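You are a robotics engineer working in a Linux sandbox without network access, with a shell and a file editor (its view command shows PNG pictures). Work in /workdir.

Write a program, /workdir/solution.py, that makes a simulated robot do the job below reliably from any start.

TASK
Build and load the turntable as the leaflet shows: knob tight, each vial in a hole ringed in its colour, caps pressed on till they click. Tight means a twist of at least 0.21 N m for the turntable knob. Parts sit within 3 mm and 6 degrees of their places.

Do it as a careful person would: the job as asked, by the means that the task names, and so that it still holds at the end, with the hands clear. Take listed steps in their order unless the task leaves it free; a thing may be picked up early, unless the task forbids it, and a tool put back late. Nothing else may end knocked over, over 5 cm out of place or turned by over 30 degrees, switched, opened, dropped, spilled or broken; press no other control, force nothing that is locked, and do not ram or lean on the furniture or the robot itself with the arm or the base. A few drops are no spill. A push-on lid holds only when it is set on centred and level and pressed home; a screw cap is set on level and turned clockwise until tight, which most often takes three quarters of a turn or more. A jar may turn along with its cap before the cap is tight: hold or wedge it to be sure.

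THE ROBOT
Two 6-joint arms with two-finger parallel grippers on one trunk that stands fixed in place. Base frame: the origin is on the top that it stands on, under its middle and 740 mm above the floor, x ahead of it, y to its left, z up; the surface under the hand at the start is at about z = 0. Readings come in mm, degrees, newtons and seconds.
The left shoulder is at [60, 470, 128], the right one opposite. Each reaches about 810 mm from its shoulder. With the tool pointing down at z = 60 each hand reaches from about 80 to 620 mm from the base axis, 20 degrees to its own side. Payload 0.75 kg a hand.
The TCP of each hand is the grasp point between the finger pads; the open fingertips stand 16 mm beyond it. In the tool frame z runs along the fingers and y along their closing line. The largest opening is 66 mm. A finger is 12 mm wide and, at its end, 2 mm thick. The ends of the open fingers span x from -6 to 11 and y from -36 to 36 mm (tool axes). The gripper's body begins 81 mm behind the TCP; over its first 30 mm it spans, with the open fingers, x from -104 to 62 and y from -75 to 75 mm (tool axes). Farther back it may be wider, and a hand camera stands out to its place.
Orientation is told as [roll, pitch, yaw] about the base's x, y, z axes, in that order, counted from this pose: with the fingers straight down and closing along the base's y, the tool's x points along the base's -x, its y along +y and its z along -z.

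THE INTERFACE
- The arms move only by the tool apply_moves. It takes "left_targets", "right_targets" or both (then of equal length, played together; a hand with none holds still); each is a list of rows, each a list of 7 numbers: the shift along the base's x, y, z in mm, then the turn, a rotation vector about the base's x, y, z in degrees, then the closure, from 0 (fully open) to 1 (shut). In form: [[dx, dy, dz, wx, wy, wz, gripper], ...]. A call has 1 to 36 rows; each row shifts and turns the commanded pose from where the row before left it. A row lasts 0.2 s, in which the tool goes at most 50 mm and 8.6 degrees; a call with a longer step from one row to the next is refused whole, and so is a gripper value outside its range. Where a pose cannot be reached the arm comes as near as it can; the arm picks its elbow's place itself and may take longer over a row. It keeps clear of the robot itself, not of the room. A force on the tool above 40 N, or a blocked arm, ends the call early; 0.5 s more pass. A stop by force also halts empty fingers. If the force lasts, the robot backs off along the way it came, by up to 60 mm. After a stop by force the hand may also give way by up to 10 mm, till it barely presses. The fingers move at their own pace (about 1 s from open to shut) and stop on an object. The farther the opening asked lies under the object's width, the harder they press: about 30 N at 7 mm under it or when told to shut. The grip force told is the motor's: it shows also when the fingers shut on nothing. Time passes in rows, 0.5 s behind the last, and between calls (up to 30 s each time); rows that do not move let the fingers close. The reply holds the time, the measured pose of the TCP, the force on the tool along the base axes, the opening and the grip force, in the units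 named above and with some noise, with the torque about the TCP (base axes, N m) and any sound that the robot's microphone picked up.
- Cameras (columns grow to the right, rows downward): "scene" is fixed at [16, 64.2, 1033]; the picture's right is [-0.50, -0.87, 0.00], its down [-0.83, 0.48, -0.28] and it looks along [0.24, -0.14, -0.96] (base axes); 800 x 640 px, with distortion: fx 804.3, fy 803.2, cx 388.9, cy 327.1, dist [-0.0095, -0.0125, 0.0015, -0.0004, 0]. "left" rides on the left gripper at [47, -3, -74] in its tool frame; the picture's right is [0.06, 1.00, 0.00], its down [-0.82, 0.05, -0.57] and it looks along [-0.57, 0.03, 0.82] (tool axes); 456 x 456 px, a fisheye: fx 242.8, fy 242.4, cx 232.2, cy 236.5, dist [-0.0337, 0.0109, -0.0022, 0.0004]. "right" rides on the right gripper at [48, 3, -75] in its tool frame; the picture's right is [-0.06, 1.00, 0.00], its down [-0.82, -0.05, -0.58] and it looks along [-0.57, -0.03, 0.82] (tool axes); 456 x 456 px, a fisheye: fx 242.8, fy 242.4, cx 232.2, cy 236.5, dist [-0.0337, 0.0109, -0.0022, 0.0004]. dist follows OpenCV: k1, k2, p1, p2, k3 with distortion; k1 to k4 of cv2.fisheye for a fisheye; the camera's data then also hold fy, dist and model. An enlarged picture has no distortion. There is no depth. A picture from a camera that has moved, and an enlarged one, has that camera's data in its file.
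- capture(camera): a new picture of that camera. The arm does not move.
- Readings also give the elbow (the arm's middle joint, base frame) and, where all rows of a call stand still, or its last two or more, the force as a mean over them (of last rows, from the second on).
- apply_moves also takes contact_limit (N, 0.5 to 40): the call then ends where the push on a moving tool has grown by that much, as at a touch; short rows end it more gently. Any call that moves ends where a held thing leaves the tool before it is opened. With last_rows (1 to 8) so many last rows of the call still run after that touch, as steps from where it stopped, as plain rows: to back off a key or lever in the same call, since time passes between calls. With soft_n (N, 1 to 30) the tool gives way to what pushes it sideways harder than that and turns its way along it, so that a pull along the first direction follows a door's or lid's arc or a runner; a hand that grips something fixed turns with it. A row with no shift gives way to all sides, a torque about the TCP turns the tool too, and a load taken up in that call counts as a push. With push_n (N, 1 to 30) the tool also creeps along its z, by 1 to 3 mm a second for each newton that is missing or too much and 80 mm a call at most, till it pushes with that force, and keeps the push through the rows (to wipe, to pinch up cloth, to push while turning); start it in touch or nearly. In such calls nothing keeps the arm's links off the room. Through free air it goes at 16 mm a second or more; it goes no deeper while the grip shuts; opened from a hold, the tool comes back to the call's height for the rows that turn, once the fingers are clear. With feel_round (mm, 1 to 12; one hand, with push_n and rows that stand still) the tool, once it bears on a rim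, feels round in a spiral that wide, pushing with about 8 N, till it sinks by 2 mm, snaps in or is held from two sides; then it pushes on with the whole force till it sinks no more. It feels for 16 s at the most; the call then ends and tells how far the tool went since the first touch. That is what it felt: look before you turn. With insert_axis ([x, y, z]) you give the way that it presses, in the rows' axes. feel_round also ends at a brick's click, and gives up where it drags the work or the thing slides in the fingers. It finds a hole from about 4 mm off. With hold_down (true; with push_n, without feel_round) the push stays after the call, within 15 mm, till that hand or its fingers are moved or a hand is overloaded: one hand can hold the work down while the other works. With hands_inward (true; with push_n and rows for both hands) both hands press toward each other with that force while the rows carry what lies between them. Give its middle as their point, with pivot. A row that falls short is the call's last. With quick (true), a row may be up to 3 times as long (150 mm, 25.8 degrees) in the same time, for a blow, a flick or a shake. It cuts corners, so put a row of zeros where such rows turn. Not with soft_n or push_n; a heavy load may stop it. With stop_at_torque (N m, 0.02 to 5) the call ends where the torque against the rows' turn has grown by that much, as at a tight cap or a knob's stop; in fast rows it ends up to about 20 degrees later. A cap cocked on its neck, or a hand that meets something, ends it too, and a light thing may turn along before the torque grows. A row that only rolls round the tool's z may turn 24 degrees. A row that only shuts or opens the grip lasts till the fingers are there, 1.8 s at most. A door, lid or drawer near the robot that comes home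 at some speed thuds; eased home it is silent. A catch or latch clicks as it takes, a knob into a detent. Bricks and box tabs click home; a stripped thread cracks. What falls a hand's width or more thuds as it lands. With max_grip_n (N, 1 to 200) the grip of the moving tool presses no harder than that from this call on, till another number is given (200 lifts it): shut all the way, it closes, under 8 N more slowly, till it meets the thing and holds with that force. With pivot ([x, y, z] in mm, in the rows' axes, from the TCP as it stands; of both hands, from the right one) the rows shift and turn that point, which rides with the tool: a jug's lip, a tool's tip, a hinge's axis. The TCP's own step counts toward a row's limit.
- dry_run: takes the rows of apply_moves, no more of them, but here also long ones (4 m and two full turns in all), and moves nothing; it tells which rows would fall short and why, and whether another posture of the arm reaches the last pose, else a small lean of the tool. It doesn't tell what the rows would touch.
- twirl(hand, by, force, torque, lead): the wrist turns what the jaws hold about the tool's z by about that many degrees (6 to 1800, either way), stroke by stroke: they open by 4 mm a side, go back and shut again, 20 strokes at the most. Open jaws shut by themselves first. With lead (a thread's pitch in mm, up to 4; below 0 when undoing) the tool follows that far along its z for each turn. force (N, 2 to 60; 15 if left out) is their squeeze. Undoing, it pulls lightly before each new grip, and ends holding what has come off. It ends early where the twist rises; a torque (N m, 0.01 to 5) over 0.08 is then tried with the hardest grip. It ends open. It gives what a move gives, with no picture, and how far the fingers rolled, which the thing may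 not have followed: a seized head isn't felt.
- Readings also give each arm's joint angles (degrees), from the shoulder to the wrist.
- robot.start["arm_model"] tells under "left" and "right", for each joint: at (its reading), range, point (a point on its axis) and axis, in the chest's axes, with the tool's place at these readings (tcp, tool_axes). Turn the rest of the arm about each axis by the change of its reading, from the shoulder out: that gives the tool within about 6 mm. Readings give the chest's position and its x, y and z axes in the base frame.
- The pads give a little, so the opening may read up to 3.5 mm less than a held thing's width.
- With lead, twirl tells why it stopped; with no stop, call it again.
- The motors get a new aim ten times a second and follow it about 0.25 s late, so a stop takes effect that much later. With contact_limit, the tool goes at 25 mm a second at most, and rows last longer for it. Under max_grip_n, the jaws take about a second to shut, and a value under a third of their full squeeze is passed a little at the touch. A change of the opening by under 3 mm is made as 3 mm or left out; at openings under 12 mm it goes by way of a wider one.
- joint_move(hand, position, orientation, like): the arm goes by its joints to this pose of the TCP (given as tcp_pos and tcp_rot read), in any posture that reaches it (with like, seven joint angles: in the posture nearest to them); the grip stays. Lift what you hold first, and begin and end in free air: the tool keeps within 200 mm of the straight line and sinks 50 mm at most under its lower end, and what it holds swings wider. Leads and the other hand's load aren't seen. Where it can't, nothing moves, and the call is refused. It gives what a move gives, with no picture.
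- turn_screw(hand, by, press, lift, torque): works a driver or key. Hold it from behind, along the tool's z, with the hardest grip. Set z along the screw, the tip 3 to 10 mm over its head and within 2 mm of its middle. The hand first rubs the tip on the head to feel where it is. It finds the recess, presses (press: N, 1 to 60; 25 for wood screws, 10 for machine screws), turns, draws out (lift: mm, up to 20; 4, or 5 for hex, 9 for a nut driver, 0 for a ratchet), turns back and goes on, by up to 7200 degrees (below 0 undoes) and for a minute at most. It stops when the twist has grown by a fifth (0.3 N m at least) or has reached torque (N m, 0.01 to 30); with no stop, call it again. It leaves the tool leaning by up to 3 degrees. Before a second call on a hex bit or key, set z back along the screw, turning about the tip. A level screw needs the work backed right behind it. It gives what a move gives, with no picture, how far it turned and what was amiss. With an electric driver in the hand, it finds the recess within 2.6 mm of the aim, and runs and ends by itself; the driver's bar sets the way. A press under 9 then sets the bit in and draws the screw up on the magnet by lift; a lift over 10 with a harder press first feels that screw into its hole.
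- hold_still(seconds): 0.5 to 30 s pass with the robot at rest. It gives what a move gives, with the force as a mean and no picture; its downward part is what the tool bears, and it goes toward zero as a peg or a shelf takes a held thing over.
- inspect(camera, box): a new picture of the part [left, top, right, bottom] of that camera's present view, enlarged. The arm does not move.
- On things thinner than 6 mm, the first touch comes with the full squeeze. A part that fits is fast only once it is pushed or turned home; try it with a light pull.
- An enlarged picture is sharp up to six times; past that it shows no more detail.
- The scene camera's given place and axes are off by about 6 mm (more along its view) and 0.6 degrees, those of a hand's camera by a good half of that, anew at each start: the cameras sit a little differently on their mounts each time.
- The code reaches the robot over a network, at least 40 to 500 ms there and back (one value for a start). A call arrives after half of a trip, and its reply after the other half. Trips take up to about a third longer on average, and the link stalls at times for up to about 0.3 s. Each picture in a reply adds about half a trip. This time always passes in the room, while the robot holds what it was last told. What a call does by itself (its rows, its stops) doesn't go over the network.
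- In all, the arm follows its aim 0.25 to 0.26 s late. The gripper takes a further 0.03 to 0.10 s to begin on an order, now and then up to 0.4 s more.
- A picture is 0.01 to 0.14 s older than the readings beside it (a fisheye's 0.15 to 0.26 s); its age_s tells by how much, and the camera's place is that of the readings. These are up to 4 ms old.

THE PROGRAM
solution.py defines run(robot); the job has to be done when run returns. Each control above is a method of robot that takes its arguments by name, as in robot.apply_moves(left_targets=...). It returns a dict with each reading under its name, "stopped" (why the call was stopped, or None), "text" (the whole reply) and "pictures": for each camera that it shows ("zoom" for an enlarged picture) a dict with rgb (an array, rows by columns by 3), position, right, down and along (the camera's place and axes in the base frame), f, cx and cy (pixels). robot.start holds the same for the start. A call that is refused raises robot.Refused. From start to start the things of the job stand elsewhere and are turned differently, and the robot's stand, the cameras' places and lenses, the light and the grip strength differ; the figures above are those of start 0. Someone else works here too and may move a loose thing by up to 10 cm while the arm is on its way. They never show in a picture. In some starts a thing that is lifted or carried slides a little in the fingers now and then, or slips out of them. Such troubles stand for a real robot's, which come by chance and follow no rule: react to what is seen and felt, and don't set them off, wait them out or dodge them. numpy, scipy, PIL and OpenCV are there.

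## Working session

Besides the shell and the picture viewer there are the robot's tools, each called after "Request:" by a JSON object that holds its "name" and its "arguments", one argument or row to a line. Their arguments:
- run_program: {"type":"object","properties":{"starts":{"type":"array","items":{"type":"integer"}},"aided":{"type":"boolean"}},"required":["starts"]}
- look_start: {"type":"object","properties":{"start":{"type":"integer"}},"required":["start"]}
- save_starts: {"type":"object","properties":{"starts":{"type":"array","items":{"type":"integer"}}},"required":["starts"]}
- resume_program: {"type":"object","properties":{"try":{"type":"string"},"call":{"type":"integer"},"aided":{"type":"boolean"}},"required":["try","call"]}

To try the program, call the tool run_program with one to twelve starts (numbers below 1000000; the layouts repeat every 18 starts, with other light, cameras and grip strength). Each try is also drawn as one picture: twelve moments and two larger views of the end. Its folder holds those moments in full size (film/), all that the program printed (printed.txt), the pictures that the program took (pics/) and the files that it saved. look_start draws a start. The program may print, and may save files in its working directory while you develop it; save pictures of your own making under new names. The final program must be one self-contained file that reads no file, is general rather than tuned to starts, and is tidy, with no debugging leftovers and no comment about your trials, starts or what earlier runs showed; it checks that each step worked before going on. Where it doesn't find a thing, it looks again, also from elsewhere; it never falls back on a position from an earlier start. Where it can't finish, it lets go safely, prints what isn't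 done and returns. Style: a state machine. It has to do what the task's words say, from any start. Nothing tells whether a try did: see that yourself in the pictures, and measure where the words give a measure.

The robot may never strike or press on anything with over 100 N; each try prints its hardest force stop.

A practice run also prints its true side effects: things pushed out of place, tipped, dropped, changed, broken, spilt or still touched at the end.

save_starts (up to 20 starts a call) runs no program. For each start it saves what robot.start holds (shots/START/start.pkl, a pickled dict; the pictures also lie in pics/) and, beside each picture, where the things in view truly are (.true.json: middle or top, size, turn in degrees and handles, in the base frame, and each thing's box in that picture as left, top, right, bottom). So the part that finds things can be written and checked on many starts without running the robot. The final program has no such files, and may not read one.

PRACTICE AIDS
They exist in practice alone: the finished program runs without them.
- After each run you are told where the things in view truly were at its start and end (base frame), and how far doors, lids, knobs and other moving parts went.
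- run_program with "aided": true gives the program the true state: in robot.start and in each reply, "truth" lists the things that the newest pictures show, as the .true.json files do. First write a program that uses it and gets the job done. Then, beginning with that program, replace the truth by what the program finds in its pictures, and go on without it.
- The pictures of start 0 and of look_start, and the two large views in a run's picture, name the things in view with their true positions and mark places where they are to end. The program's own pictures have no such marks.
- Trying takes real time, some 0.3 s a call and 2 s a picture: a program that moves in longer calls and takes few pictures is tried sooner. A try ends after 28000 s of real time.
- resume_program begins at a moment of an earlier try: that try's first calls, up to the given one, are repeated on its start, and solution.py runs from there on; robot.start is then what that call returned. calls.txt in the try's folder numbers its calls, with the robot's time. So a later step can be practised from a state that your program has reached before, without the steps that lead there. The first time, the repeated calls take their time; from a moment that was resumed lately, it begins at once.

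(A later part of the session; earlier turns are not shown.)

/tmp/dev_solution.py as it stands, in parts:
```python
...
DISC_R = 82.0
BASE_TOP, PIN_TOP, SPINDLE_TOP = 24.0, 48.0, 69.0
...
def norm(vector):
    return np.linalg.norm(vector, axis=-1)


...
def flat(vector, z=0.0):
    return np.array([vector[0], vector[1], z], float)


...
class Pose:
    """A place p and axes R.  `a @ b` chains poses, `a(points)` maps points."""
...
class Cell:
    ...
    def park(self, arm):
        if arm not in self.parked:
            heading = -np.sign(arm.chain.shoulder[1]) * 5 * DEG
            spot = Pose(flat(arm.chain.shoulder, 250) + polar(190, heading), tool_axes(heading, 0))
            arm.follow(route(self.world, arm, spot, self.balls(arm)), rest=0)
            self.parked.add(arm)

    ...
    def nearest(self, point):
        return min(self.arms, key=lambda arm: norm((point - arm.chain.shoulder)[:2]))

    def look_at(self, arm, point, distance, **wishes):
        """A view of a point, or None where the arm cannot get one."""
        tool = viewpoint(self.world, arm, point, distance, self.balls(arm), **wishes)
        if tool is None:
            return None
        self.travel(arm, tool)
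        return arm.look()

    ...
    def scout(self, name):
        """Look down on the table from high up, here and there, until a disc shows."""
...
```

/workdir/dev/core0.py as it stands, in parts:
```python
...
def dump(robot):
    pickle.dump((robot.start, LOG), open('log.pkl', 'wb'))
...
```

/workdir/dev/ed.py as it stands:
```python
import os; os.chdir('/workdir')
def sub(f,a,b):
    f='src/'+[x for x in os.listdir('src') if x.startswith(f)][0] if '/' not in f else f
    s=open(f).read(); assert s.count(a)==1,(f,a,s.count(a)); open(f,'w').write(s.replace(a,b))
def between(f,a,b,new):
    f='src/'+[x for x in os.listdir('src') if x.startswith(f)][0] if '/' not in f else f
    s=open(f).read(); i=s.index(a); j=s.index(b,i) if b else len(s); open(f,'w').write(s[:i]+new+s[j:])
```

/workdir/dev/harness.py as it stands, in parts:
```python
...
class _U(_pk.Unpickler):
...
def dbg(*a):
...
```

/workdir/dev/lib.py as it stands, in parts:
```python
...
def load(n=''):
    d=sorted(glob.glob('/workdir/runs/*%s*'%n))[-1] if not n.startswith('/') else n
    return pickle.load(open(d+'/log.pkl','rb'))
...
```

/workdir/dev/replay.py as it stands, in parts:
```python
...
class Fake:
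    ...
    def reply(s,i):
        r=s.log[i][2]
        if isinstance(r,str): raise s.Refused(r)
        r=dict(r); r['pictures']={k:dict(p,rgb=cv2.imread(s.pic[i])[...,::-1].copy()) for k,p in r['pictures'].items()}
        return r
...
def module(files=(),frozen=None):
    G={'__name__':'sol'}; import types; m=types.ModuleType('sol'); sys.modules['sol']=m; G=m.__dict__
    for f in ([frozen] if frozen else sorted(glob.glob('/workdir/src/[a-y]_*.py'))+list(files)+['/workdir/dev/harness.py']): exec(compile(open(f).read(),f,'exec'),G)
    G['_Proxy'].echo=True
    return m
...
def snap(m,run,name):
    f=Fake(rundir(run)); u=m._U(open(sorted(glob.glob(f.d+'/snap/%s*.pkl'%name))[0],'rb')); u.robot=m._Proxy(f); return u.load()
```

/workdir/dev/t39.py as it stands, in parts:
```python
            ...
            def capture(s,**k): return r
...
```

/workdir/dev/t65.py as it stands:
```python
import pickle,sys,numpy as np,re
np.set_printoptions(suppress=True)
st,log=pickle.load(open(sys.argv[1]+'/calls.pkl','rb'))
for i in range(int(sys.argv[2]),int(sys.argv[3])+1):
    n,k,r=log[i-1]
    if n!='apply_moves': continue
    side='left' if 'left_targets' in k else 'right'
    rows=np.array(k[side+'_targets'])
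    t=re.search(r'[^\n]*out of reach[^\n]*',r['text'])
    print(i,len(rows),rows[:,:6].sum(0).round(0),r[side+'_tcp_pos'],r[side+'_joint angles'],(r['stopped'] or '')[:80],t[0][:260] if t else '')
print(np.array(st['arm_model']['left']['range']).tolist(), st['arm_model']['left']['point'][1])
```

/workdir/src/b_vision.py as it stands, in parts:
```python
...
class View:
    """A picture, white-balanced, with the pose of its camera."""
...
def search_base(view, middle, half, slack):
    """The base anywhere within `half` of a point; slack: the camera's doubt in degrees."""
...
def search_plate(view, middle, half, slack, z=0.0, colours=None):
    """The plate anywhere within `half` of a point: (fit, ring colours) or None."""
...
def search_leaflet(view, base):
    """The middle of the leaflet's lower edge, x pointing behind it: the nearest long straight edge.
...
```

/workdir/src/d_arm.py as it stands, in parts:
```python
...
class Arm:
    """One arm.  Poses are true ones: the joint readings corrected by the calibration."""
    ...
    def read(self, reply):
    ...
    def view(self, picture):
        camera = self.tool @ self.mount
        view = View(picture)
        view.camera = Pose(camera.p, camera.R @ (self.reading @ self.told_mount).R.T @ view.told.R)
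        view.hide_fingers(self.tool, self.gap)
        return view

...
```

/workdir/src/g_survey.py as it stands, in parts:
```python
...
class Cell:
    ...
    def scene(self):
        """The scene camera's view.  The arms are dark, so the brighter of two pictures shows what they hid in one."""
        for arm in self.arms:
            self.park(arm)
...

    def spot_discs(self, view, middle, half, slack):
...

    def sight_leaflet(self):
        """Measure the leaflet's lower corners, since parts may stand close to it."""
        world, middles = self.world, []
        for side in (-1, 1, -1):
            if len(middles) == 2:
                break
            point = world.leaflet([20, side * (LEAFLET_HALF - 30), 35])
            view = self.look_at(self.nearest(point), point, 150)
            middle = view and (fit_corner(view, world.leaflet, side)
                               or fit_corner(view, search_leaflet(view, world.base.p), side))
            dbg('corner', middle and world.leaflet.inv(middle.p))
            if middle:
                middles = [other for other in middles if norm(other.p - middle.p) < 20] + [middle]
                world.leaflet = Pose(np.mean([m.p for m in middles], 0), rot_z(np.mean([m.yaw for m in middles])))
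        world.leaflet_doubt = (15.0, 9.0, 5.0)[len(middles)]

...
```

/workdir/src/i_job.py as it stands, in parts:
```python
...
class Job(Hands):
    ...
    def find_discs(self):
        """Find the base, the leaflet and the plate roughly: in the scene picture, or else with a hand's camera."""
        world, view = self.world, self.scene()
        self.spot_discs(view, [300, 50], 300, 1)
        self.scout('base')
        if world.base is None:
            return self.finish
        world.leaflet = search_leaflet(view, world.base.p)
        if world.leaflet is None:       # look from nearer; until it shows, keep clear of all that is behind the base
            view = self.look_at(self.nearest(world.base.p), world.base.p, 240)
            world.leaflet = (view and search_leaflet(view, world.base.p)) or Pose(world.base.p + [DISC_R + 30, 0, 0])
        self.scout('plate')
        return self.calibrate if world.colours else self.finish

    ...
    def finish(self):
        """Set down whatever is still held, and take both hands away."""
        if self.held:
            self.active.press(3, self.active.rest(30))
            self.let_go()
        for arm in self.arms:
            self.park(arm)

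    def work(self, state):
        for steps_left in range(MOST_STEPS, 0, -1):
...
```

View /workdir/runs/075_start184/film.png

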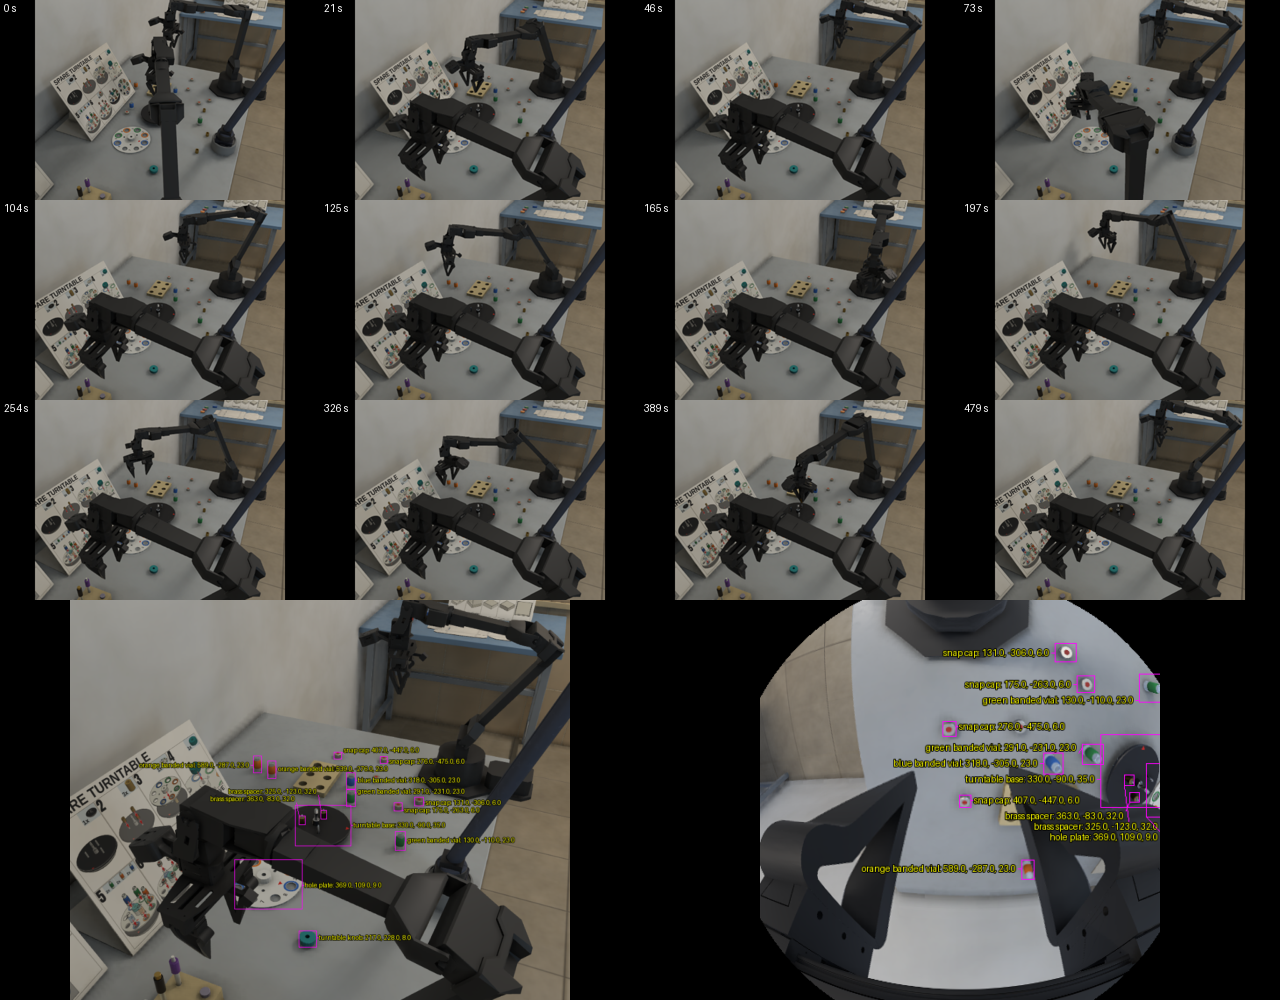

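```bash
cd /workdir/dev; ls ../runs/075_start184/film ../runs/075_start184/pics | head -40 | tr '\n' ' '; grep -n "def search_leaflet" -A40 ../src/b_vision.py; grep -n "def fit_corner" -A22 ../src/b_vision.py; cat > /tmp/a.py <<'E'
import replay,numpy as np,glob,cv2
m=replay.module()
for r in ('075_start184','069_start166','066_start148'):
  for n in ('8_cal','*_survey','*_choose'):
    try:
        j=replay.snap(m,r,n); print(r,n,j.world.leaflet.p,j.world.leaflet.yaw/m.DEG,j.world.base.p,j.world.leaflet_doubt)
    except Exception as e: print(r,n,e)
fs=sorted(glob.glob('../runs/075_start184/film/*'))
ims=[cv2.imread(f) for f in (fs[0],fs[1],fs[3],fs[4])]
cv2.imwrite('../v/a.png',np.vstack([np.hstack(ims[:2]),np.hstack(ims[2:])]))
E
PYTHONPATH=. python3 /tmp/a.py; cd ..; python3 dev/t65.py runs/075_start184 1 40 | cut -c1-110
```

```text
../runs/075_start184/film: 00_0s.png 01_21s.png 02_46s.png 03_73s.png 04_104s.png 05_125s.png 06_165s.png 07_197s.png 08_254s.png 09_326s.png 10_389s.png 11_479s.png  ../runs/075_start184/pics: 000_left.json 000_left.png 000_right.json 000_right.png 000_scene.json 000_scene.png 004_scene.json 004_scene.png 006_left.json 006_left.png 010_right.json 010_right.png 013_right.json 013_right.png 015_right.json 015_right.png 018_right.json 018_right.png 021_right.json 021_right.png 023_right.json 023_right.png 027_left.json 027_left.png 030_left.json 441:def search_leaflet(view, base):
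442-    """The middle of the leaflet's lower edge, x pointing behind it: the nearest long straight edge.
443-
444-    A stretch where no edge shows counts against a place, unless it is out of view or behind a dark arm.
445-    """
446-    depth, width = np.arange(96, 350, 2.0), np.arange(-480, 481, 5.0)
447-    grid = np.stack(np.broadcast_arrays(depth[:, None], width[None], 0.0), -1)
448-    brightness, found = view.image.mean(2), []
449-    lit = cv2.erode(view.clear & (brightness > .55 * view.level), np.ones((3, 3)))
450-    for angle in np.radians(np.arange(-20, 20.1, .5)):
451-        frame = Pose(flat(base), rot_z(angle))
452-        pixels = view.pixel(frame(grid))
453-        grey, clear = np.log(view.sample(pixels, brightness) + 10), view.sample(pixels, lit)
454-        seen = clear[2:] * clear[:-2]
455-        step = cv2.blur((grey[2:] - grey[:-2]) * seen, (3, 1))
456-        votes = [np.float32(seen * np.where(sign * step > .035, 1, -.5)) for sign in (1, -1)]
457-        support = np.max([cv2.blur(v, (85, 1), borderType=cv2.BORDER_CONSTANT) for v in votes], 0) * (abs(width) < 280)
458-        found.append((np.sort(support.max(1))[-4:].sum(), frame, support))
459-    _, frame, support = max(found, key=lambda entry: entry[0])
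460-    rows = np.flatnonzero(support.max(1) > max(.2, .6 * support.max()))
461-    if not len(rows):
462-        return None
463-    row = rows[0] + support[rows[0]:rows[0] + 3].max(1).argmax()
464-    return frame @ Pose([depth[row + 1], width[support[row] > support[row].max() - .01].mean(), 0])
465-
466-
467-def fit_corner(view, leaflet, side):
468-    """The leaflet's pose as one of its corners tells it, or None where that is not near the guess."""
469-    half = Pose([0, side * LEAFLET_HALF, 0])
470-    fit = leaflet and fit_shape(view, corner_shape(side), leaflet @ half, [15, 20, .5, .01, 1.5, 2], 20)
471-    return fit.pose.levelled(0) @ half.inv if fit and fit.share > .8 and fit.count > 30 else None
472-
473-
474-# The coloured piece of each small part: colour, from z, to z, radius.
475-MARKS = dict(spacer=('spacer', 0, 16, 7), knob=('knob', 3, 16, 15.5), cap=('red', 12.7, 12.7, 4.55),
476-             **{colour: (colour, 12, 29, 10.25) for colour in VIALS})
477-
478-
479-def blobs(mask):
480-    """The convex masks of the patches in a mask, with their middles."""
481-    for contour in cv2.findContours(mask, cv2.RETR_EXTERNAL, cv2.CHAIN_APPROX_SIMPLE)[0]:
467:def fit_corner(view, leaflet, side):
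468-    """The leaflet's pose as one of its corners tells it, or None where that is not near the guess."""
469-    half = Pose([0, side * LEAFLET_HALF, 0])
470-    fit = leaflet and fit_shape(view, corner_shape(side), leaflet @ half, [15, 20, .5, .01, 1.5, 2], 20)
471-    return fit.pose.levelled(0) @ half.inv if fit and fit.share > .8 and fit.count > 30 else None
472-
473-
474-# The coloured piece of each small part: colour, from z, to z, radius.
475-MARKS = dict(spacer=('spacer', 0, 16, 7), knob=('knob', 3, 16, 15.5), cap=('red', 12.7, 12.7, 4.55),
476-             **{colour: (colour, 12, 29, 10.25) for colour in VIALS})
477-
478-
479-def blobs(mask):
480-    """The convex masks of the patches in a mask, with their middles."""
481-    for contour in cv2.findContours(mask, cv2.RETR_EXTERNAL, cv2.CHAIN_APPROX_SIMPLE)[0]:
482-        hull = cv2.convexHull(contour)
483-        moments = cv2.moments(hull)
484-        if moments['m00'] >= 8:
485-            middle = np.array([moments['m10'], moments['m01']]) / moments['m00']
486-            yield cv2.fillConvexPoly(np.zeros_like(mask), hull, 1), middle
487-
488-
489-def colour_mask(view, colour):
1 14 [-39. 450.  35.  -1.  -1.  -5.] [249.5, 454.9, 261.5] [3.4, -31.8, 0.0, 112.9, 1.1, 98.6, -1.4]  
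2 5 [-105. -149.  -15.    1.   -1.    5.] [248.0, -454.2, 254.8] [4.4, -32.6, 0.0, 114.6, 0.3, 97.1, -0.6]  
4 13 [  58. -266.  -18.    1.   -1.  -44.] [305.2, 191.3, 240.0] [48.7, 2.2, 0.0, 85.1, -0.1, 92.6, 0.1]  
6 8 [-59. 264.   6.   0.   1.  43.] [248.9, 452.4, 249.3] [5.3, -31.9, 0.0, 115.2, 0.1, 96.7, -0.4]  
7 17 [ 52. 387. -10.  -1.   0.  54.] [297.3, -68.3, 239.5] [59.5, 23.4, 0.0, 55.1, -0.1, 101.8, 0.2]  
9 8 [ 60.  -1. -69.   0.   0.  -6.] [358.2, -69.6, 174.8] [53.3, 29.4, 0.0, 57.9, 0.1, 92.6, -0.3]  
11 15 [-49.  -4. -12.  -2.  -1.  76.] [310.2, -71.6, 150.8] [58.5, 24.3, 0.0, 70.7, -1.5, 86.7, -70.7]  
13 24 [  17.  -18.    7.   21.  -29. -147.] [326.9, -88.3, 158.8] [63.7, 20.4, 0.0, 77.7, -20.7, 81.6, 87.3]  
15 21 [ -6.  59. -12. -26.  36. 113.] [319.9, -31.6, 154.1] [62.1, 41.3, 0.0, 41.8, -7.5, 105.9, -37.1]  
17 14 [ -5. -78.   3.  40. -17. -55.] [314.9, -108.9, 153.6] [59.2, 3.0, 0.0, 104.7, -12.8, 49.1, 27.3]  
19 11 [ -72. -348.   86.   -9.   25.  -35.] [245.5, -456.1, 249.2] [5.4, -31.9, 0.0, 115.3, -1.0, 97.7, 1.1]  
20 17 [ 155. -371.  -49.    0.   -1.  -43.] [399.5, 82.1, 193.6] [48.9, 35.2, 0.0, 44.4, -0.2, 100.7, 0.5]  
22 14 [  4.  33. -12.  -4.   1.  73.] [406.1, 114.5, 172.8] [45.4, 27.8, 0.0, 60.8, 0.9, 90.4, 70.4]  
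24 24 [ -28.    4.    3.  -26.  -16. -147.] [379.5, 118.7, 177.8] [39.5, 20.9, 0.0, 73.3, 20.0, 83.7, -86.8]  
26 22 [ 60.  -4. -10.  37.  25. 130.] [439.4, 116.3, 176.4] [39.6, 41.0, 0.0, 38.0, 9.1, 106.1, 52.9]  
28 16 [-87.  28.   1. -21. -41. -68.] [353.0, 143.6, 173.3] [43.7, 0.4, 0.0, 104.4, 12.8, 50.1, -25.0]  
30 11 [ -31. -213.  -16.   -0.    1.    0.] [319.1, -69.4, 158.5] [64.1, 30.7, 0.0, 63.3, 0.9, 57.7, 0.6]  
32 17 [-69. 519.  84.  15.  22.  59.] [254.6, 448.4, 251.7] [5.0, -31.3, 0.0, 114.4, 1.3, 96.0, 0.9]  
33 17 [474.  54. -71.   4. -40.   1.] [716.8, -404.0, 167.7] [6.0, 39.8, 0.0, 49.2, -1.1, 53.3, 1.7]  
35 13 [-97. 319.   0.   0.  -0.  29.] [619.1, -85.0, 167.8] [34.7, 45.7, 0.0, 38.7, -0.7, 57.3, 1.2]  
37 13 [  96. -321.   15.    0.   -1.  -29.] [718.9, -405.5, 168.9] [5.9, 39.9, 0.0, 49.0, -1.3, 52.8, 1.7]  
39 9 [-139.   -8.   -2.   -3.   31.    1.] [580.7, -414.8, 176.9] [6.3, 28.3, 0.0, 59.6, -0.7, 83.8, 1.2]  
[[-175.0, 175.0], [-104.0, 70.0], [0.0, 0.0], [2.0, 178.0], [-175.0, 175.0], [-105.0, 126.0], [-175.0, 175.0]]Traceback (most recent call last):
  File "/tmp/a.py", line 1, in <module>
    import replay,numpy as np,glob,cv2
  File "/workdir/dev/replay.py", line 2, in <module>
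    import glob,pickle,sys,os,cv2,numpy as np
ModuleNotFoundError: No module named 'cv2'
```

View /workdir/v/a.png

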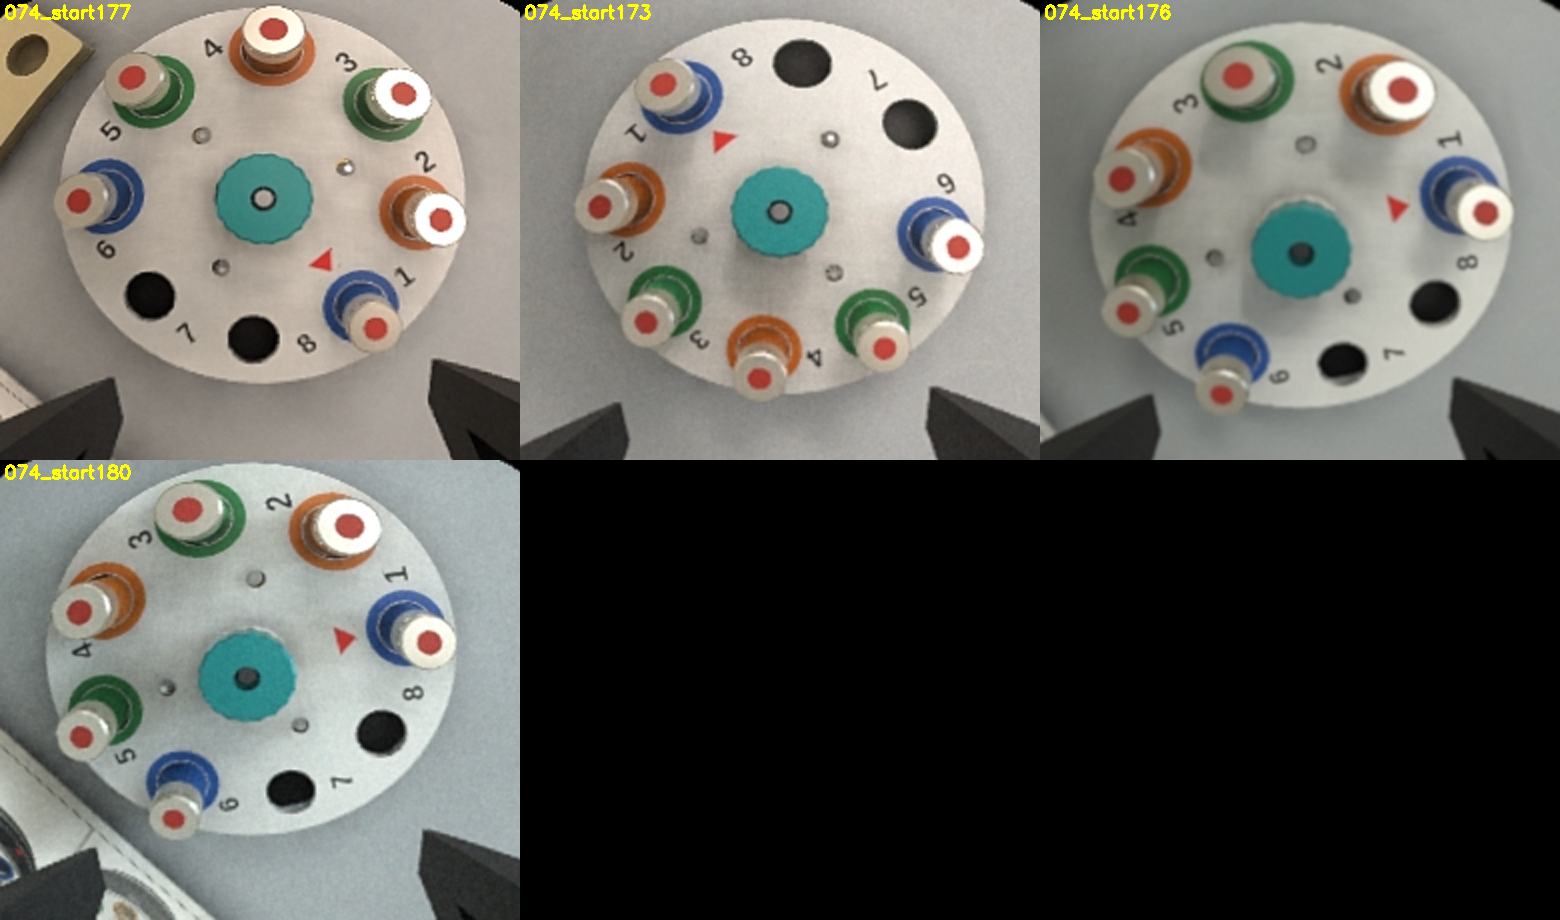

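```bash
cd /workdir/dev; cp /tmp/a.py t77.py; python3 t77.py; cat ../runs/075_start184/pics/004_scene.json | head -c 400
```

```text
075_start184 8_cal [ 714.5 -234.0    0.0] 17.5 [334.5 -99.5   0.0] 15.0
075_start184 *_survey [ 712.0 -220.1    0.0] 17.5 [332.0 -85.6   0.0] 15.0
075_start184 *_choose [ 712.0 -220.1    0.0] 17.5 [332.0 -85.6   0.0] 15.0
069_start166 8_cal list index out of range
069_start166 *_survey [517.7 -21.3   0.0] 0.0 [331.7 -86.3   0.0] 15.0
069_start166 *_choose [524.6 -20.5   0.0] 0.6661750596890885 [331.9 -85.8   0.4] 5.0
066_start148 8_cal list index out of range
066_start148 *_survey [517.9 -18.8   0.0] 0.5 [332.5 -85.4   0.0] 15.0
066_start148 *_choose [526.1 -19.6   0.0] 0.6985063874259989 [332.3 -85.7  -0.4] 5.0
{"position": [-53.5, 862.0, 803.3], "right": [-0.9244, -0.3815, 0.0], "down": [-0.2223, 0.5387, -0.8126], "along": [0.31, -0.7512, -0.5828], "f": 864.4, "cx": 388.9, "cy": 327.1, "fy": 863.3, "dist": [-0.0095, -0.0125, 0.0015, -0.0004, 0], "model": "radial", "age_s": 0.039}
```

View /workdir/v/a.png

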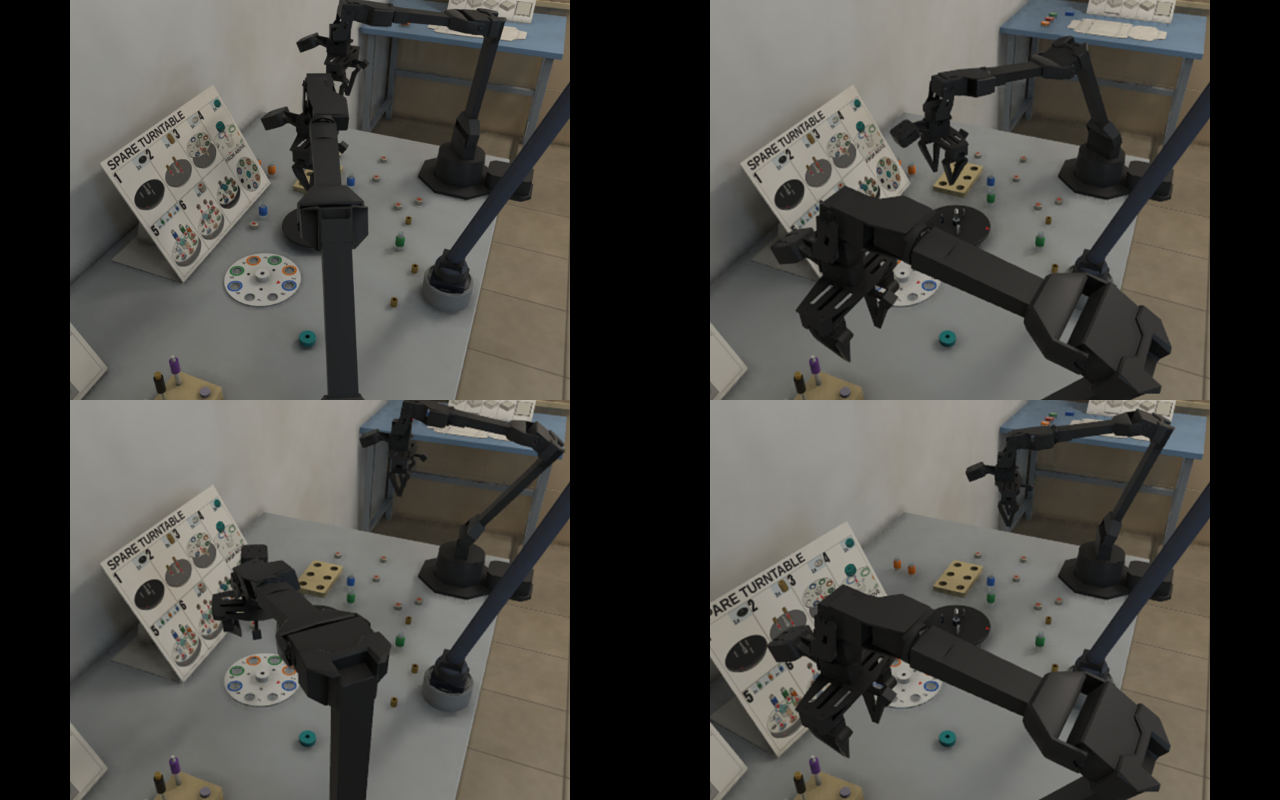

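```bash
cd /workdir/dev; sed -n 1,75p ../src/b_vision.py; cat > t78.py <<'E'
import replay,glob,numpy as np,os,pickle,cv2,json
from multiprocessing import Pool
m=replay.module()
def one(d):
    try:
        f=replay.Fake(d); i=[k for k,(n,kw,r) in enumerate(f.log[:6]) if kw.get('camera')=='scene'][0]
        fs=sorted(glob.glob(d+'/snap/*_choose.pkl'),key=lambda f:int(os.path.basename(f).split('_')[0]))
        u=m._U(open(fs[0],'rb')); u.robot=None; w=u.load().world
    except Exception as e: return None
    parked=f.reply(i)['pictures']['scene']; st=dict(parked,rgb=f.start['pictures']['scene']['rgb'])
    both=dict(parked,rgb=np.maximum(parked['rgb'],st['rgb']))
    out=[]
    for p in (st,parked,both):
        v=m.View(p); l=m.search_leaflet(v,w.base.p)
        out.append(None if l is None else (l.p,l.yaw))
    v=m.View(both); b=m.search_base(v,[300,50],300,1); pl=m.search_plate(v,[300,50],300,1)
    v=m.View(parked); b0=m.search_base(v,[300,50],300,1); pl0=m.search_plate(v,[300,50],300,1)
    return d[14:],w.base.p,w.leaflet.p,w.leaflet.yaw,w.leaflet_doubt,out,[x is not None for x in (b0,pl0,b,pl)],np.array(parked['position']),float(np.median(parked['rgb'])/np.median(st['rgb']))
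if __name__=='__main__':
    ds={}
    for d in sorted(glob.glob('/workdir/runs/0[4-9]*_start*')):
        if glob.glob(d+'/snap/*_survey.pkl') and os.path.exists(d+'/calls.pkl'): ds[d.split('start')[-1]]=d
    with Pool(2) as p: R=[r for r in p.map(one,list(ds.values())) if r]
    pickle.dump(R,open('/tmp/leaf.pkl','wb')); print(len(R))
E
timeout 570 python3 t78.py
```

```text
# ---------------------------------------------------------------- pictures

# Corners of one finger in the tool frame, y counted outward from its pad.
FINGER = np.array([[7.9, 0, 16], [7.9, 1.5, 16], [-2.4, 0, 16], [-2.4, 1.5, 16], [21, 0, -36], [21, 19, -36],
                   [-13, 0, -55], [-13, 22, -55], [29, 0, -45], [29, 22, -45], [29, 0, -66], [29, 24, -66]])


class View:
    """A picture, white-balanced, with the pose of its camera."""

    def __init__(self, picture):
        self.camera = self.told = Pose(picture['position'], nearest_rotation(
            np.array([picture['right'], picture['down'], picture['along']], float).T))
        self.focal = np.array([picture['f'], picture.get('fy', picture['f'])], float)
        self.middle = np.array([picture['cx'], picture['cy']], float)
        self.model, self.dist = picture.get('model'), picture.get('dist')
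        image = cv2.GaussianBlur(np.asarray(picture['rgb'], np.float32), (0, 0), .7)
        self.size = np.array(image.shape[1::-1])
        self.clear = np.ones(image.shape[:2], np.uint8)
        self.clear[[0, 1, -2, -1]] = self.clear[:, [0, 1, -2, -1]] = 0
        if self.model == 'fisheye':
            pixels = np.dstack(np.meshgrid(*map(np.arange, self.size)))
            self.clear[norm((pixels - self.middle) / self.focal) > 1.02] = 0
        sample = image[::3, ::3].reshape(-1, 3)
        sample = sample[sample.mean(1) > .5 * np.percentile(sample.mean(1), 90)] + 1
        gain = np.ones(3, np.float32)
        for spread in (.45, .25, .15):
            colour = sample * gain
            grey = sample[np.ptp(colour, axis=1) < spread * colour.max(1)]
            if len(grey) > 200:
                gain = 1 / np.median(grey / grey.mean(1, keepdims=True), axis=0)
        self.gain, self.image, self.level = gain, image * gain, np.median(sample)

    @cached_property
    def edginess(self):
        return cv2.GaussianBlur(np.float32(steepness(self.image, 1.2).clip(0, .04)), (0, 0), 1)

    def copy(self):
        twin = copy(self)
        twin.clear = self.clear.copy()
        return twin

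    def balance(self, gain):
        self.gain, self.image = gain, self.image * (gain / self.gain)

    def pixel(self, points):
        x = self.camera.inv(points)
        if self.model == 'fisheye':
            radius = norm(x[..., :2]) + 1e-9
            angle = np.arctan2(radius, x[..., 2])
            plane = x[..., :2] * (angle * np.polyval([*self.dist[::-1], 1], angle ** 2) / radius)[..., None]
        else:
            plane = x[..., :2] / np.maximum(x[..., 2:], 1e-3)
            if self.model == 'radial':
                square = (plane ** 2).sum(-1, keepdims=True).clip(0, 1)
                plane = plane * (1 + square * (self.dist[0] + square * self.dist[1]))
        return np.clip(plane * self.focal + self.middle, -9000, 9000)

    def ray(self, pixel):
        plane = (np.asarray(pixel, float) - self.middle) / self.focal
        if self.model == 'fisheye':
            angle = radius = norm(plane) + 1e-9
            for _ in range(5):
                angle = radius / np.polyval([*self.dist[::-1], 1], angle ** 2)
            plane = plane * (np.tan(angle) / radius)[..., None]
        x = np.concatenate([plane, np.ones_like(plane[..., :1])], -1)
        return x / norm(x)[..., None] @ self.camera.R.T

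    def ground(self, pixel, z):
        """Where the sight line through a pixel meets the level z."""
        ray = self.ray(pixel)
        return self.camera.p + ray * ((z - self.camera.p[2]) / np.minimum(ray[..., 2], -1e-3))[..., None]

    def scale(self, point):
        """Pixels per mm at a point."""
149
```

```bash
cd /workdir/dev; cat > t79.py <<'E'
import pickle,numpy as np
np.set_printoptions(precision=0,suppress=True,linewidth=200)
R=pickle.load(open('/tmp/leaf.pkl','rb'))
T={}
for r in R:
    if r[4]==5: T.setdefault(int(r[0].split('start')[1])%18,[]).append(np.r_[r[2][:2],np.degrees(r[3]),r[1][:2]])
T={k:np.median(v,0) for k,v in T.items()}
print('layout: leaflet x,y,yaw; behind base, beside base'); print('; '.join('%d: %s %s'%(k,T[k][:3],T[k][:2]-T[k][3:]) for k in sorted(T)))
E=[]
for r in R:
    t=T[int(r[0].split('start')[1])%18]
    e=[np.full(3,999) if o is None else np.r_[o[0][:2],np.degrees(o[1])]-t[:3] for o in r[5]]
    E.append(e)
    bad=[abs(x[0])>18 or abs(x[1])>30 or abs(x[2])>3 for x in e]
    if bad[1] or bad[2] or r[4]>5: print(r[0],r[4],*e,r[7])
E=np.abs(np.array(E)); print(((E[...,0]>18)|(E[...,1]>30)|(E[...,2]>3)).sum(0)); print(np.sum([r[6] for r in R],0),np.percentile([r[8] for r in R],[0,50,100])*100)
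E
python3 t79.py
```

```text
layout: leaflet x,y,yaw; behind base, beside base
0: [487.   0.  -1.] [126.  17.]; 1: [520.  25.  -0.] [177.  59.]; 2: [519. 126.  -3.] [186. 152.]; 3: [470.  73.   0.] [191.  98.]; 4: [525. -20.   1.] [193.  66.]; 5: [527.  82.  -2.] [182. 150.]; 6: [402.  71.  -3.] [200. 129.]; 7: [487. -27.   0.] [215.  48.]; 8: [531.  13.  -1.] [177.  62.]; 9: [518.  25.  -2.] [208.  46.]; 10: [538. -64.   1.] [179.  73.]; 11: [507.  77.  -3.] [237. 114.]; 12: [508.  56.   0.] [151.  50.]; 13: [487.  32.   0.] [196.  59.]; 14: [474.  43.  -2.] [194.   7.]; 15: [485. -58.  -0.] [168. 107.]; 16: [538. -37.  -1.] [230.  74.]; 17: [522. -53.  -0.] [190.  86.]
040_start48 15.0 [-15.  15.  -1.] [-15.  20.  -1.] [-15.  15.  -1.] [-222. -591.  624.]
041_start61 5.0 [-17. -27.   1.] [-19.  -9.   1.] [-19. -12.   1.] [-153.  -70. 1032.]
042_start67 5.0 [143.  21.   1.] [-24.  -1.   0.] [-24.  -1.   0.] [ -97.   12. 1032.]
042_start72 5.0 [132.  -7.   0.] [-22.   9.   0.] [-24.  11.   0.] [   7.  118. 1020.]
045_start77 5.0 [121.  -3.   1.] [-30. -13.   1.] [-30. -13.   1.] [  31.  -49. 1033.]
045_start79 5.0 [-26.   6.   1.] [-29.  14.   0.] [-27.  12.   0.] [-154.   54. 1027.]
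045_start80 5.0 [-26.  15.   0.] [-27.  19.  -0.] [-27.  19.  -0.] [  78.  292. 1024.]
049_start85 5.0 [139.  21.   0.] [-19.   2.   0.] [-19.   2.   0.] [ -50.  -30. 1049.]
049_start87 5.0 [-20.  16.   0.] [-20.  13.   0.] [-20.  13.   0.] [ -94.  -90. 1102.]
057_start97 5.0 [125. -27.   0.] [-19. -16.   0.] [-19. -16.   0.] [  64.   82. 1074.]
057_start98 5.0 [-20. -10.   0.] [-23. -11.   1.] [-20. -10.   0.] [  71.  114. 1129.]
058_start106 5.0 [-25.  17.  -0.] [-25.  15.  -0.] [-25.  17.  -0.] [-201.  473.  923.]
058_start108 5.0 [-23.  15.   1.] [-21.  18.   1.] [-21.  18.   1.] [-269.  395.  752.]
060_start112 5.0 [-23.  -9.  -1.] [-25. -16.  -1.] [-25. -16.  -1.] [-145.  534. 1102.]
060_start120 5.0 [-4. -5. -1.] [13. 16. -6.] [-4. -5. -1.] [  47. -835.  484.]
063_start122 5.0 [-20.  19.  -1.] [-20.  19.  -1.] [-20.  19.  -1.] [-346. -587.  470.]
063_start124 5.0 [-26.  -0.   0.] [-25. -10.  -0.] [-26.  -0.   0.] [  49.  -28. 1145.]
063_start128 5.0 [-28.  -5.   1.] [-29. -11.   1.] [-29.  -9.   1.] [ -19.    5. 1090.]
064_start134 5.0 [-16.   2.   1.] [-20.  -6.   1.] [-16.   2.   1.] [ -85. -372. 1368.]
064_start135 5.0 [-23.  37.   1.] [-23.  34.   1.] [-23.  37.   1.] [-238.  480.  857.]
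064_start143 5.0 [21. 17. -1.] [17. 10. -1.] [21. 17. -1.] [  46. -144. 1168.]
066_start154 5.0 [-29.  -1.  -0.] [-29.  -1.  -0.] [-29.  -1.  -0.] [  64.  271. 1095.]
066_start155 5.0 [-23.  -4.  -1.] [-23.  -4.  -1.] [-23.  -4.  -1.] [  -0.  -28. 1036.]
069_start160 5.0 [-18.   3.  -0.] [-18.  10.  -0.] [-18.   5.  -0.] [  72.  227. 1128.]
069_start162 5.0 [115. -32.   1.] [-29.  -0.   0.] [-29.  -0.   0.] [  70.  223. 1002.]
075_start184 15.0 [-15.  12.  -1.] [ 189. -215.   17.] [-17.   5.  -1.] [-54. 862. 803.]
075_start185 5.0 [-31.   4.   1.] [-32.   7.   1.] [-32.   7.   1.] [-161.  -79. 1336.]
075_start187 5.0 [129. -27.   1.] [-24.  -1.   0.] [-24.   1.   1.] [-170.  189. 1371.]
075_start189 5.0 [19. -3.  1.] [19. -6.  1.] [19. -6.  1.] [ -66.  130. 1365.]
075_start192 5.0 [-45.   2.  -0.] [-45.   1.  -1.] [-45.  -0.  -0.] [-125.   30. 1320.]
[55 28 26]
[142 139 144 141] [ 96. 103. 108.]
```

```bash
cd /workdir/dev; cat > t80.py <<'E'
import replay,glob,numpy as np,os,pickle,cv2,json
from multiprocessing import Pool
m=replay.module()
R=pickle.load(open('/tmp/leaf.pkl','rb'))
T={}
for r in R:
    if r[4]==5: T.setdefault(int(r[0].split('start')[1])%18,[]).append(np.r_[r[2][:2],np.degrees(r[3])])
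T={k:np.median(v,0) for k,v in T.items()}
def one(r):
    d='/workdir/runs/'+r[0]; f=replay.Fake(d); t=T[int(r[0].split('start')[1])%18]; out=[]
    arms={s:m.Arm(f,s) for s in('left','right')}
    views=[arms[s].view(f.start['pictures'][s]) for s in arms]
    i=[k for k,(n,kw,_) in enumerate(f.log[:16]) if kw.get('camera')=='right'][0]
    rp=f.reply(i); arms['right'].read(f.log[i-1][2]); views.append(arms['right'].view(rp['pictures']['right']))
    for v in views:
        l=m.search_leaflet(v,r[1]); out.append(np.full(3,999.) if l is None else np.r_[l.p[:2],np.degrees(l.yaw)]-t)
    return out
if __name__=='__main__':
    with Pool(2) as p: E=np.array(p.map(one,R))
    np.set_printoptions(precision=0,suppress=True,linewidth=200)
    for k,n in enumerate(('left start','right start','first cal')):
        e=E[:,k]; ok=e[:,0]<900; print(n,'none',(~ok).sum(),'x',np.percentile(e[ok,0],[0,2,10,50,90,98,100]),'y',np.percentile(e[ok,1],[0,10,50,90,100]),'yaw',np.percentile(e[ok,2],[0,10,50,90,100]))
E
timeout 570 python3 t80.py; cat ../src/f_plan.py | sed -n 1,75p
```

```text
left start none 6 x [-77. -73. -42.  -7.  10.  22.  32.] y [-372.  -54.    6.   69.  198.] yaw [-6. -4.  0.  4.  8.]
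right start none 9 x [-120. -112.  -76.  -28.   51.  183.  214.] y [-420. -292. -137.   19.  160.] yaw [-10.  -4.  -1.   4.   8.]
first cal none 0 x [-32. -29. -25. -11.  11.  21.  23.] y [-36. -27.  -6.  22.  30.] yaw [-6. -4. -1.  2.  7.]
# ---------------------------------------------------------------- planning

LEANS = np.radians([0, 10, 19, 27, 34, 40, -10, -19])
GRIP_HEIGHT = dict(spacer=10.0, knob=11.0, cap=9.0, plate=12.0, **dict.fromkeys(VIALS, 29.0))
HOVER = 45.0                            # the hand looks at a part from this far above its grasp
LEAVE = 38.0                            # and must be able to rise this far from where it puts one
SPARE = 40.0                            # a turntable is drawn so near that the hand could rise this much more
BRUSH = 15.0                            # what it costs that the hand may brush past something
OPEN, LOOSE = 16.0, 8.0                 # the fingers' opening beyond a part's width, to take it and to leave it


def tool_axes(yaw, lean):
    return rot_z(yaw) @ rot([0, -lean, 0]) @ DOWN


def grasp(kind, lean):
    """The tool's pose in the frame of the part that it holds."""
    axes = tool_axes(0, lean)
    return Pose(UP * GRIP_HEIGHT[kind] - axes @ [0 if kind == 'knob' else 2.5, 0, 10], axes)


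def low_grasp(kind, posture, yaw, lean, height):
    """The tool's pose over the spot of a fallen part, the pads at a height along the part."""
    axes = tool_axes(yaw, lean)
    tool = Pose(resting(kind, posture)(UP * height) - axes @ [2.5, 0, 12], axes)
    return tool.raised(max(0, 1.5 - tool(FINGER)[:, 2].min()))


def turning_grasps(kind, posture):
    """Grasps with which the hand clears the table both before and after a quarter turn of the part."""
    return [low_grasp(kind, posture, yaw * DEG, lean * DEG, GRIP_HEIGHT[kind])
            for yaw, lean in ((0, -40), (0, -35), (180, 50), (180, 55))]


def stance_cost(world, arm, tool, gap, posts, rise, least=1.0):
    """How awkward a tool pose is, with the way up from it; infinite where it will not do."""
    if not (arm.reaches(tool) and arm.reaches(tool.raised(rise))):
        return np.inf
    room = world.clearance([tool.raised(h) for h in np.linspace(0, rise, 4)], hand_balls(gap), posts).min()
    q, cramp = arm.joints(tool), arm.cramp(tool)
    if room < least or cramp > 9:
        return np.inf
    posture = (q[5] / 2) ** 2 + q[3] ** 2 + (max(0, 35 - q[2] / DEG) / 15) ** 2
    return (max(0, 14 - room) / 4) ** 2 + BRUSH * (room < 1) + posture + 2 * cramp


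@dataclass
class Plan:
    """One hand's way to take a part."""
    cost: float
    arm: Arm
    hand: Pose                  # the tool, in the frame of the spot under the part
    width: float                # of the part between the fingers
    posture: int = UPRIGHT      # in which the part is to be put down
    after: Pose = Pose()        # the frame that will then be the spot under it
    play: float = OPEN          # the fingers' opening beyond the width
    least: float = 1.0          # the room that the hand must have; under 0 it may brush past things

    def rate(self, world, spot, posts, rise):
        return stance_cost(world, self.arm, spot @ self.hand, self.width + self.play, posts, rise, self.least)


def best_first(ways):
    return sorted((plan for plan in ways if np.isfinite(plan.cost)), key=lambda plan: plan.cost)


def spun(index):
    return Pose(R=rot_z(around(24)[index]))


def spins(world, arm, goal, hand, gap, posts, rise):
    """The cost of a grasp at a pose, for each of 24 turns about the upright."""
    return np.array([stance_cost(world, arm, goal @ spun(index) @ hand, gap, posts, rise) for index in range(24)])
```

```bash
cd /workdir/dev; cat > /tmp/e.py <<'E'
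from ed import *
sub('g_survey',"""        for arm in self.arms:
            self.park(arm)
        return View(self.robot.capture(camera='scene')['pictures']['scene'])
""","""        \"\"\"The scene camera's view.  The arms are dark, so the brighter of two pictures shows what they hid in one.\"\"\"
        for arm in self.arms:
            self.park(arm)
        picture = self.robot.capture(camera='scene')['pictures']['scene']
        return View(dict(picture, rgb=np.maximum(picture['rgb'], self.robot.start['pictures']['scene']['rgb'])))
""")
sub('g_survey',"""    def sight_leaflet(self):
""","""    def spot_leaflet(self, scene):
        \"\"\"Place the leaflet roughly.  The scene camera's word counts only where a hand's camera does not deny it.\"\"\"
        world, base = self.world, self.world.base.p
        world.leaflet = Pose(base + [DISC_R + 30, 0, 0])        # until it shows, keep clear of all behind the base
        view = self.look_at(self.nearest(base), flat(base, BASE_TOP), 150)
        near, far = view and search_leaflet(view, base), search_leaflet(scene, base)
        dbg('leaflet', near and near.p, far and far.p)
        if near and far and norm(near.p - far.p) > 75:
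            far = None
        world.leaflet = far or near or world.leaflet

    def sight_leaflet(self):
""")
between('i_job',"        world.leaflet = search_leaflet(view, world.base.p)\n","        self.scout('plate')","        self.spot_leaflet(view)\n")
E
PYTHONPATH=.:$PYTHONPATH python3 /tmp/e.py; sed -n '/def find_discs/,/def calibrate/p' ../src/i_job.py; sed -n '/^def salvage_plans/,/^def stances/p' ../src/f_plan.py; sed -n '/^def viewpoint/,$p' ../src/f_plan.py
```

```text
    def find_discs(self):
        """Find the base, the leaflet and the plate roughly: in the scene picture, or else with a hand's camera."""
        world, view = self.world, self.scene()
        self.spot_discs(view, [300, 50], 300, 1)
        self.scout('base')
        if world.base is None:
            return self.finish
        self.spot_leaflet(view)
        self.scout('plate')
        return self.calibrate if world.colours else self.finish

    def calibrate(self):
def salvage_plans(world, arms, part):
    """The ways to take a fallen or hemmed-in part: to turn it a quarter toward upright, or just to get it clear."""
    kind, posture, width, posts = part.kind, part.posture, 2 * RADIUS[part.kind], world.posts_round(part)
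    after = resting(kind, posture) @ resting(kind, posture - 1).inv
    turns = {UPRIGHT: [], LYING: [0, 12] if kind == 'spacer' else [0], INVERTED: range(24)}[posture]
    grasps = [(0, spun(turn) @ hand, width, posture - 1, spun(turn) @ after)
              for turn in turns for hand in turning_grasps(kind, posture)]
    for turn, lean in itertools.product(range(0, 24, 6 if posture == LYING else 1), LEANS):
        hand = low_grasp(kind, posture, around(24)[turn], lean, HEIGHT[kind] / 2)
        by_its_ends = posture == LYING and turn % 12
        grasps.append((7 + (lean / (30 * DEG)) ** 2, hand, HEIGHT[kind] if by_its_ends else width, posture, Pose()))
    ways = [Plan(extra + 4 * (play < OPEN), arm, *details, play, -3.5)
            for arm, play, (extra, *details) in itertools.product(arms, (OPEN, LOOSE), grasps)]
    for plan in ways:
        plan.cost += plan.rate(world, part.pose, posts, HOVER)
    return best_first(ways)


def stances(world, arms, slot, play=LOOSE, unlike=None):
def viewpoint(world, arm, point, distance, balls, roll=0.0, lean=0.0, aside=(38.0, 0.0)):
    """A tool pose that shows a point above the fingers, as near the wished roll and lean as can be."""
    posts, options = world.posts(), []
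    for turn, tip, further in itertools.product(np.radians(np.arange(-150, 151, 15)), LEANS, (0, 40)):
        cost = ((turn - roll) / (45 * DEG)) ** 2 + ((tip - lean) / (15 * DEG)) ** 2 + further / 30
        options.append((cost, turn, tip, further))
    for _, turn, tip, further in sorted(options):
        axes = tool_axes(arm.heading(point) + turn, tip)
        tool = Pose(point - axes @ [*aside, distance + further], axes)
        if arm.reaches(tool) and arm.cramp(tool) < 1 and world.clearance([tool], balls, posts)[0] > 28:
            return tool
    return None
```

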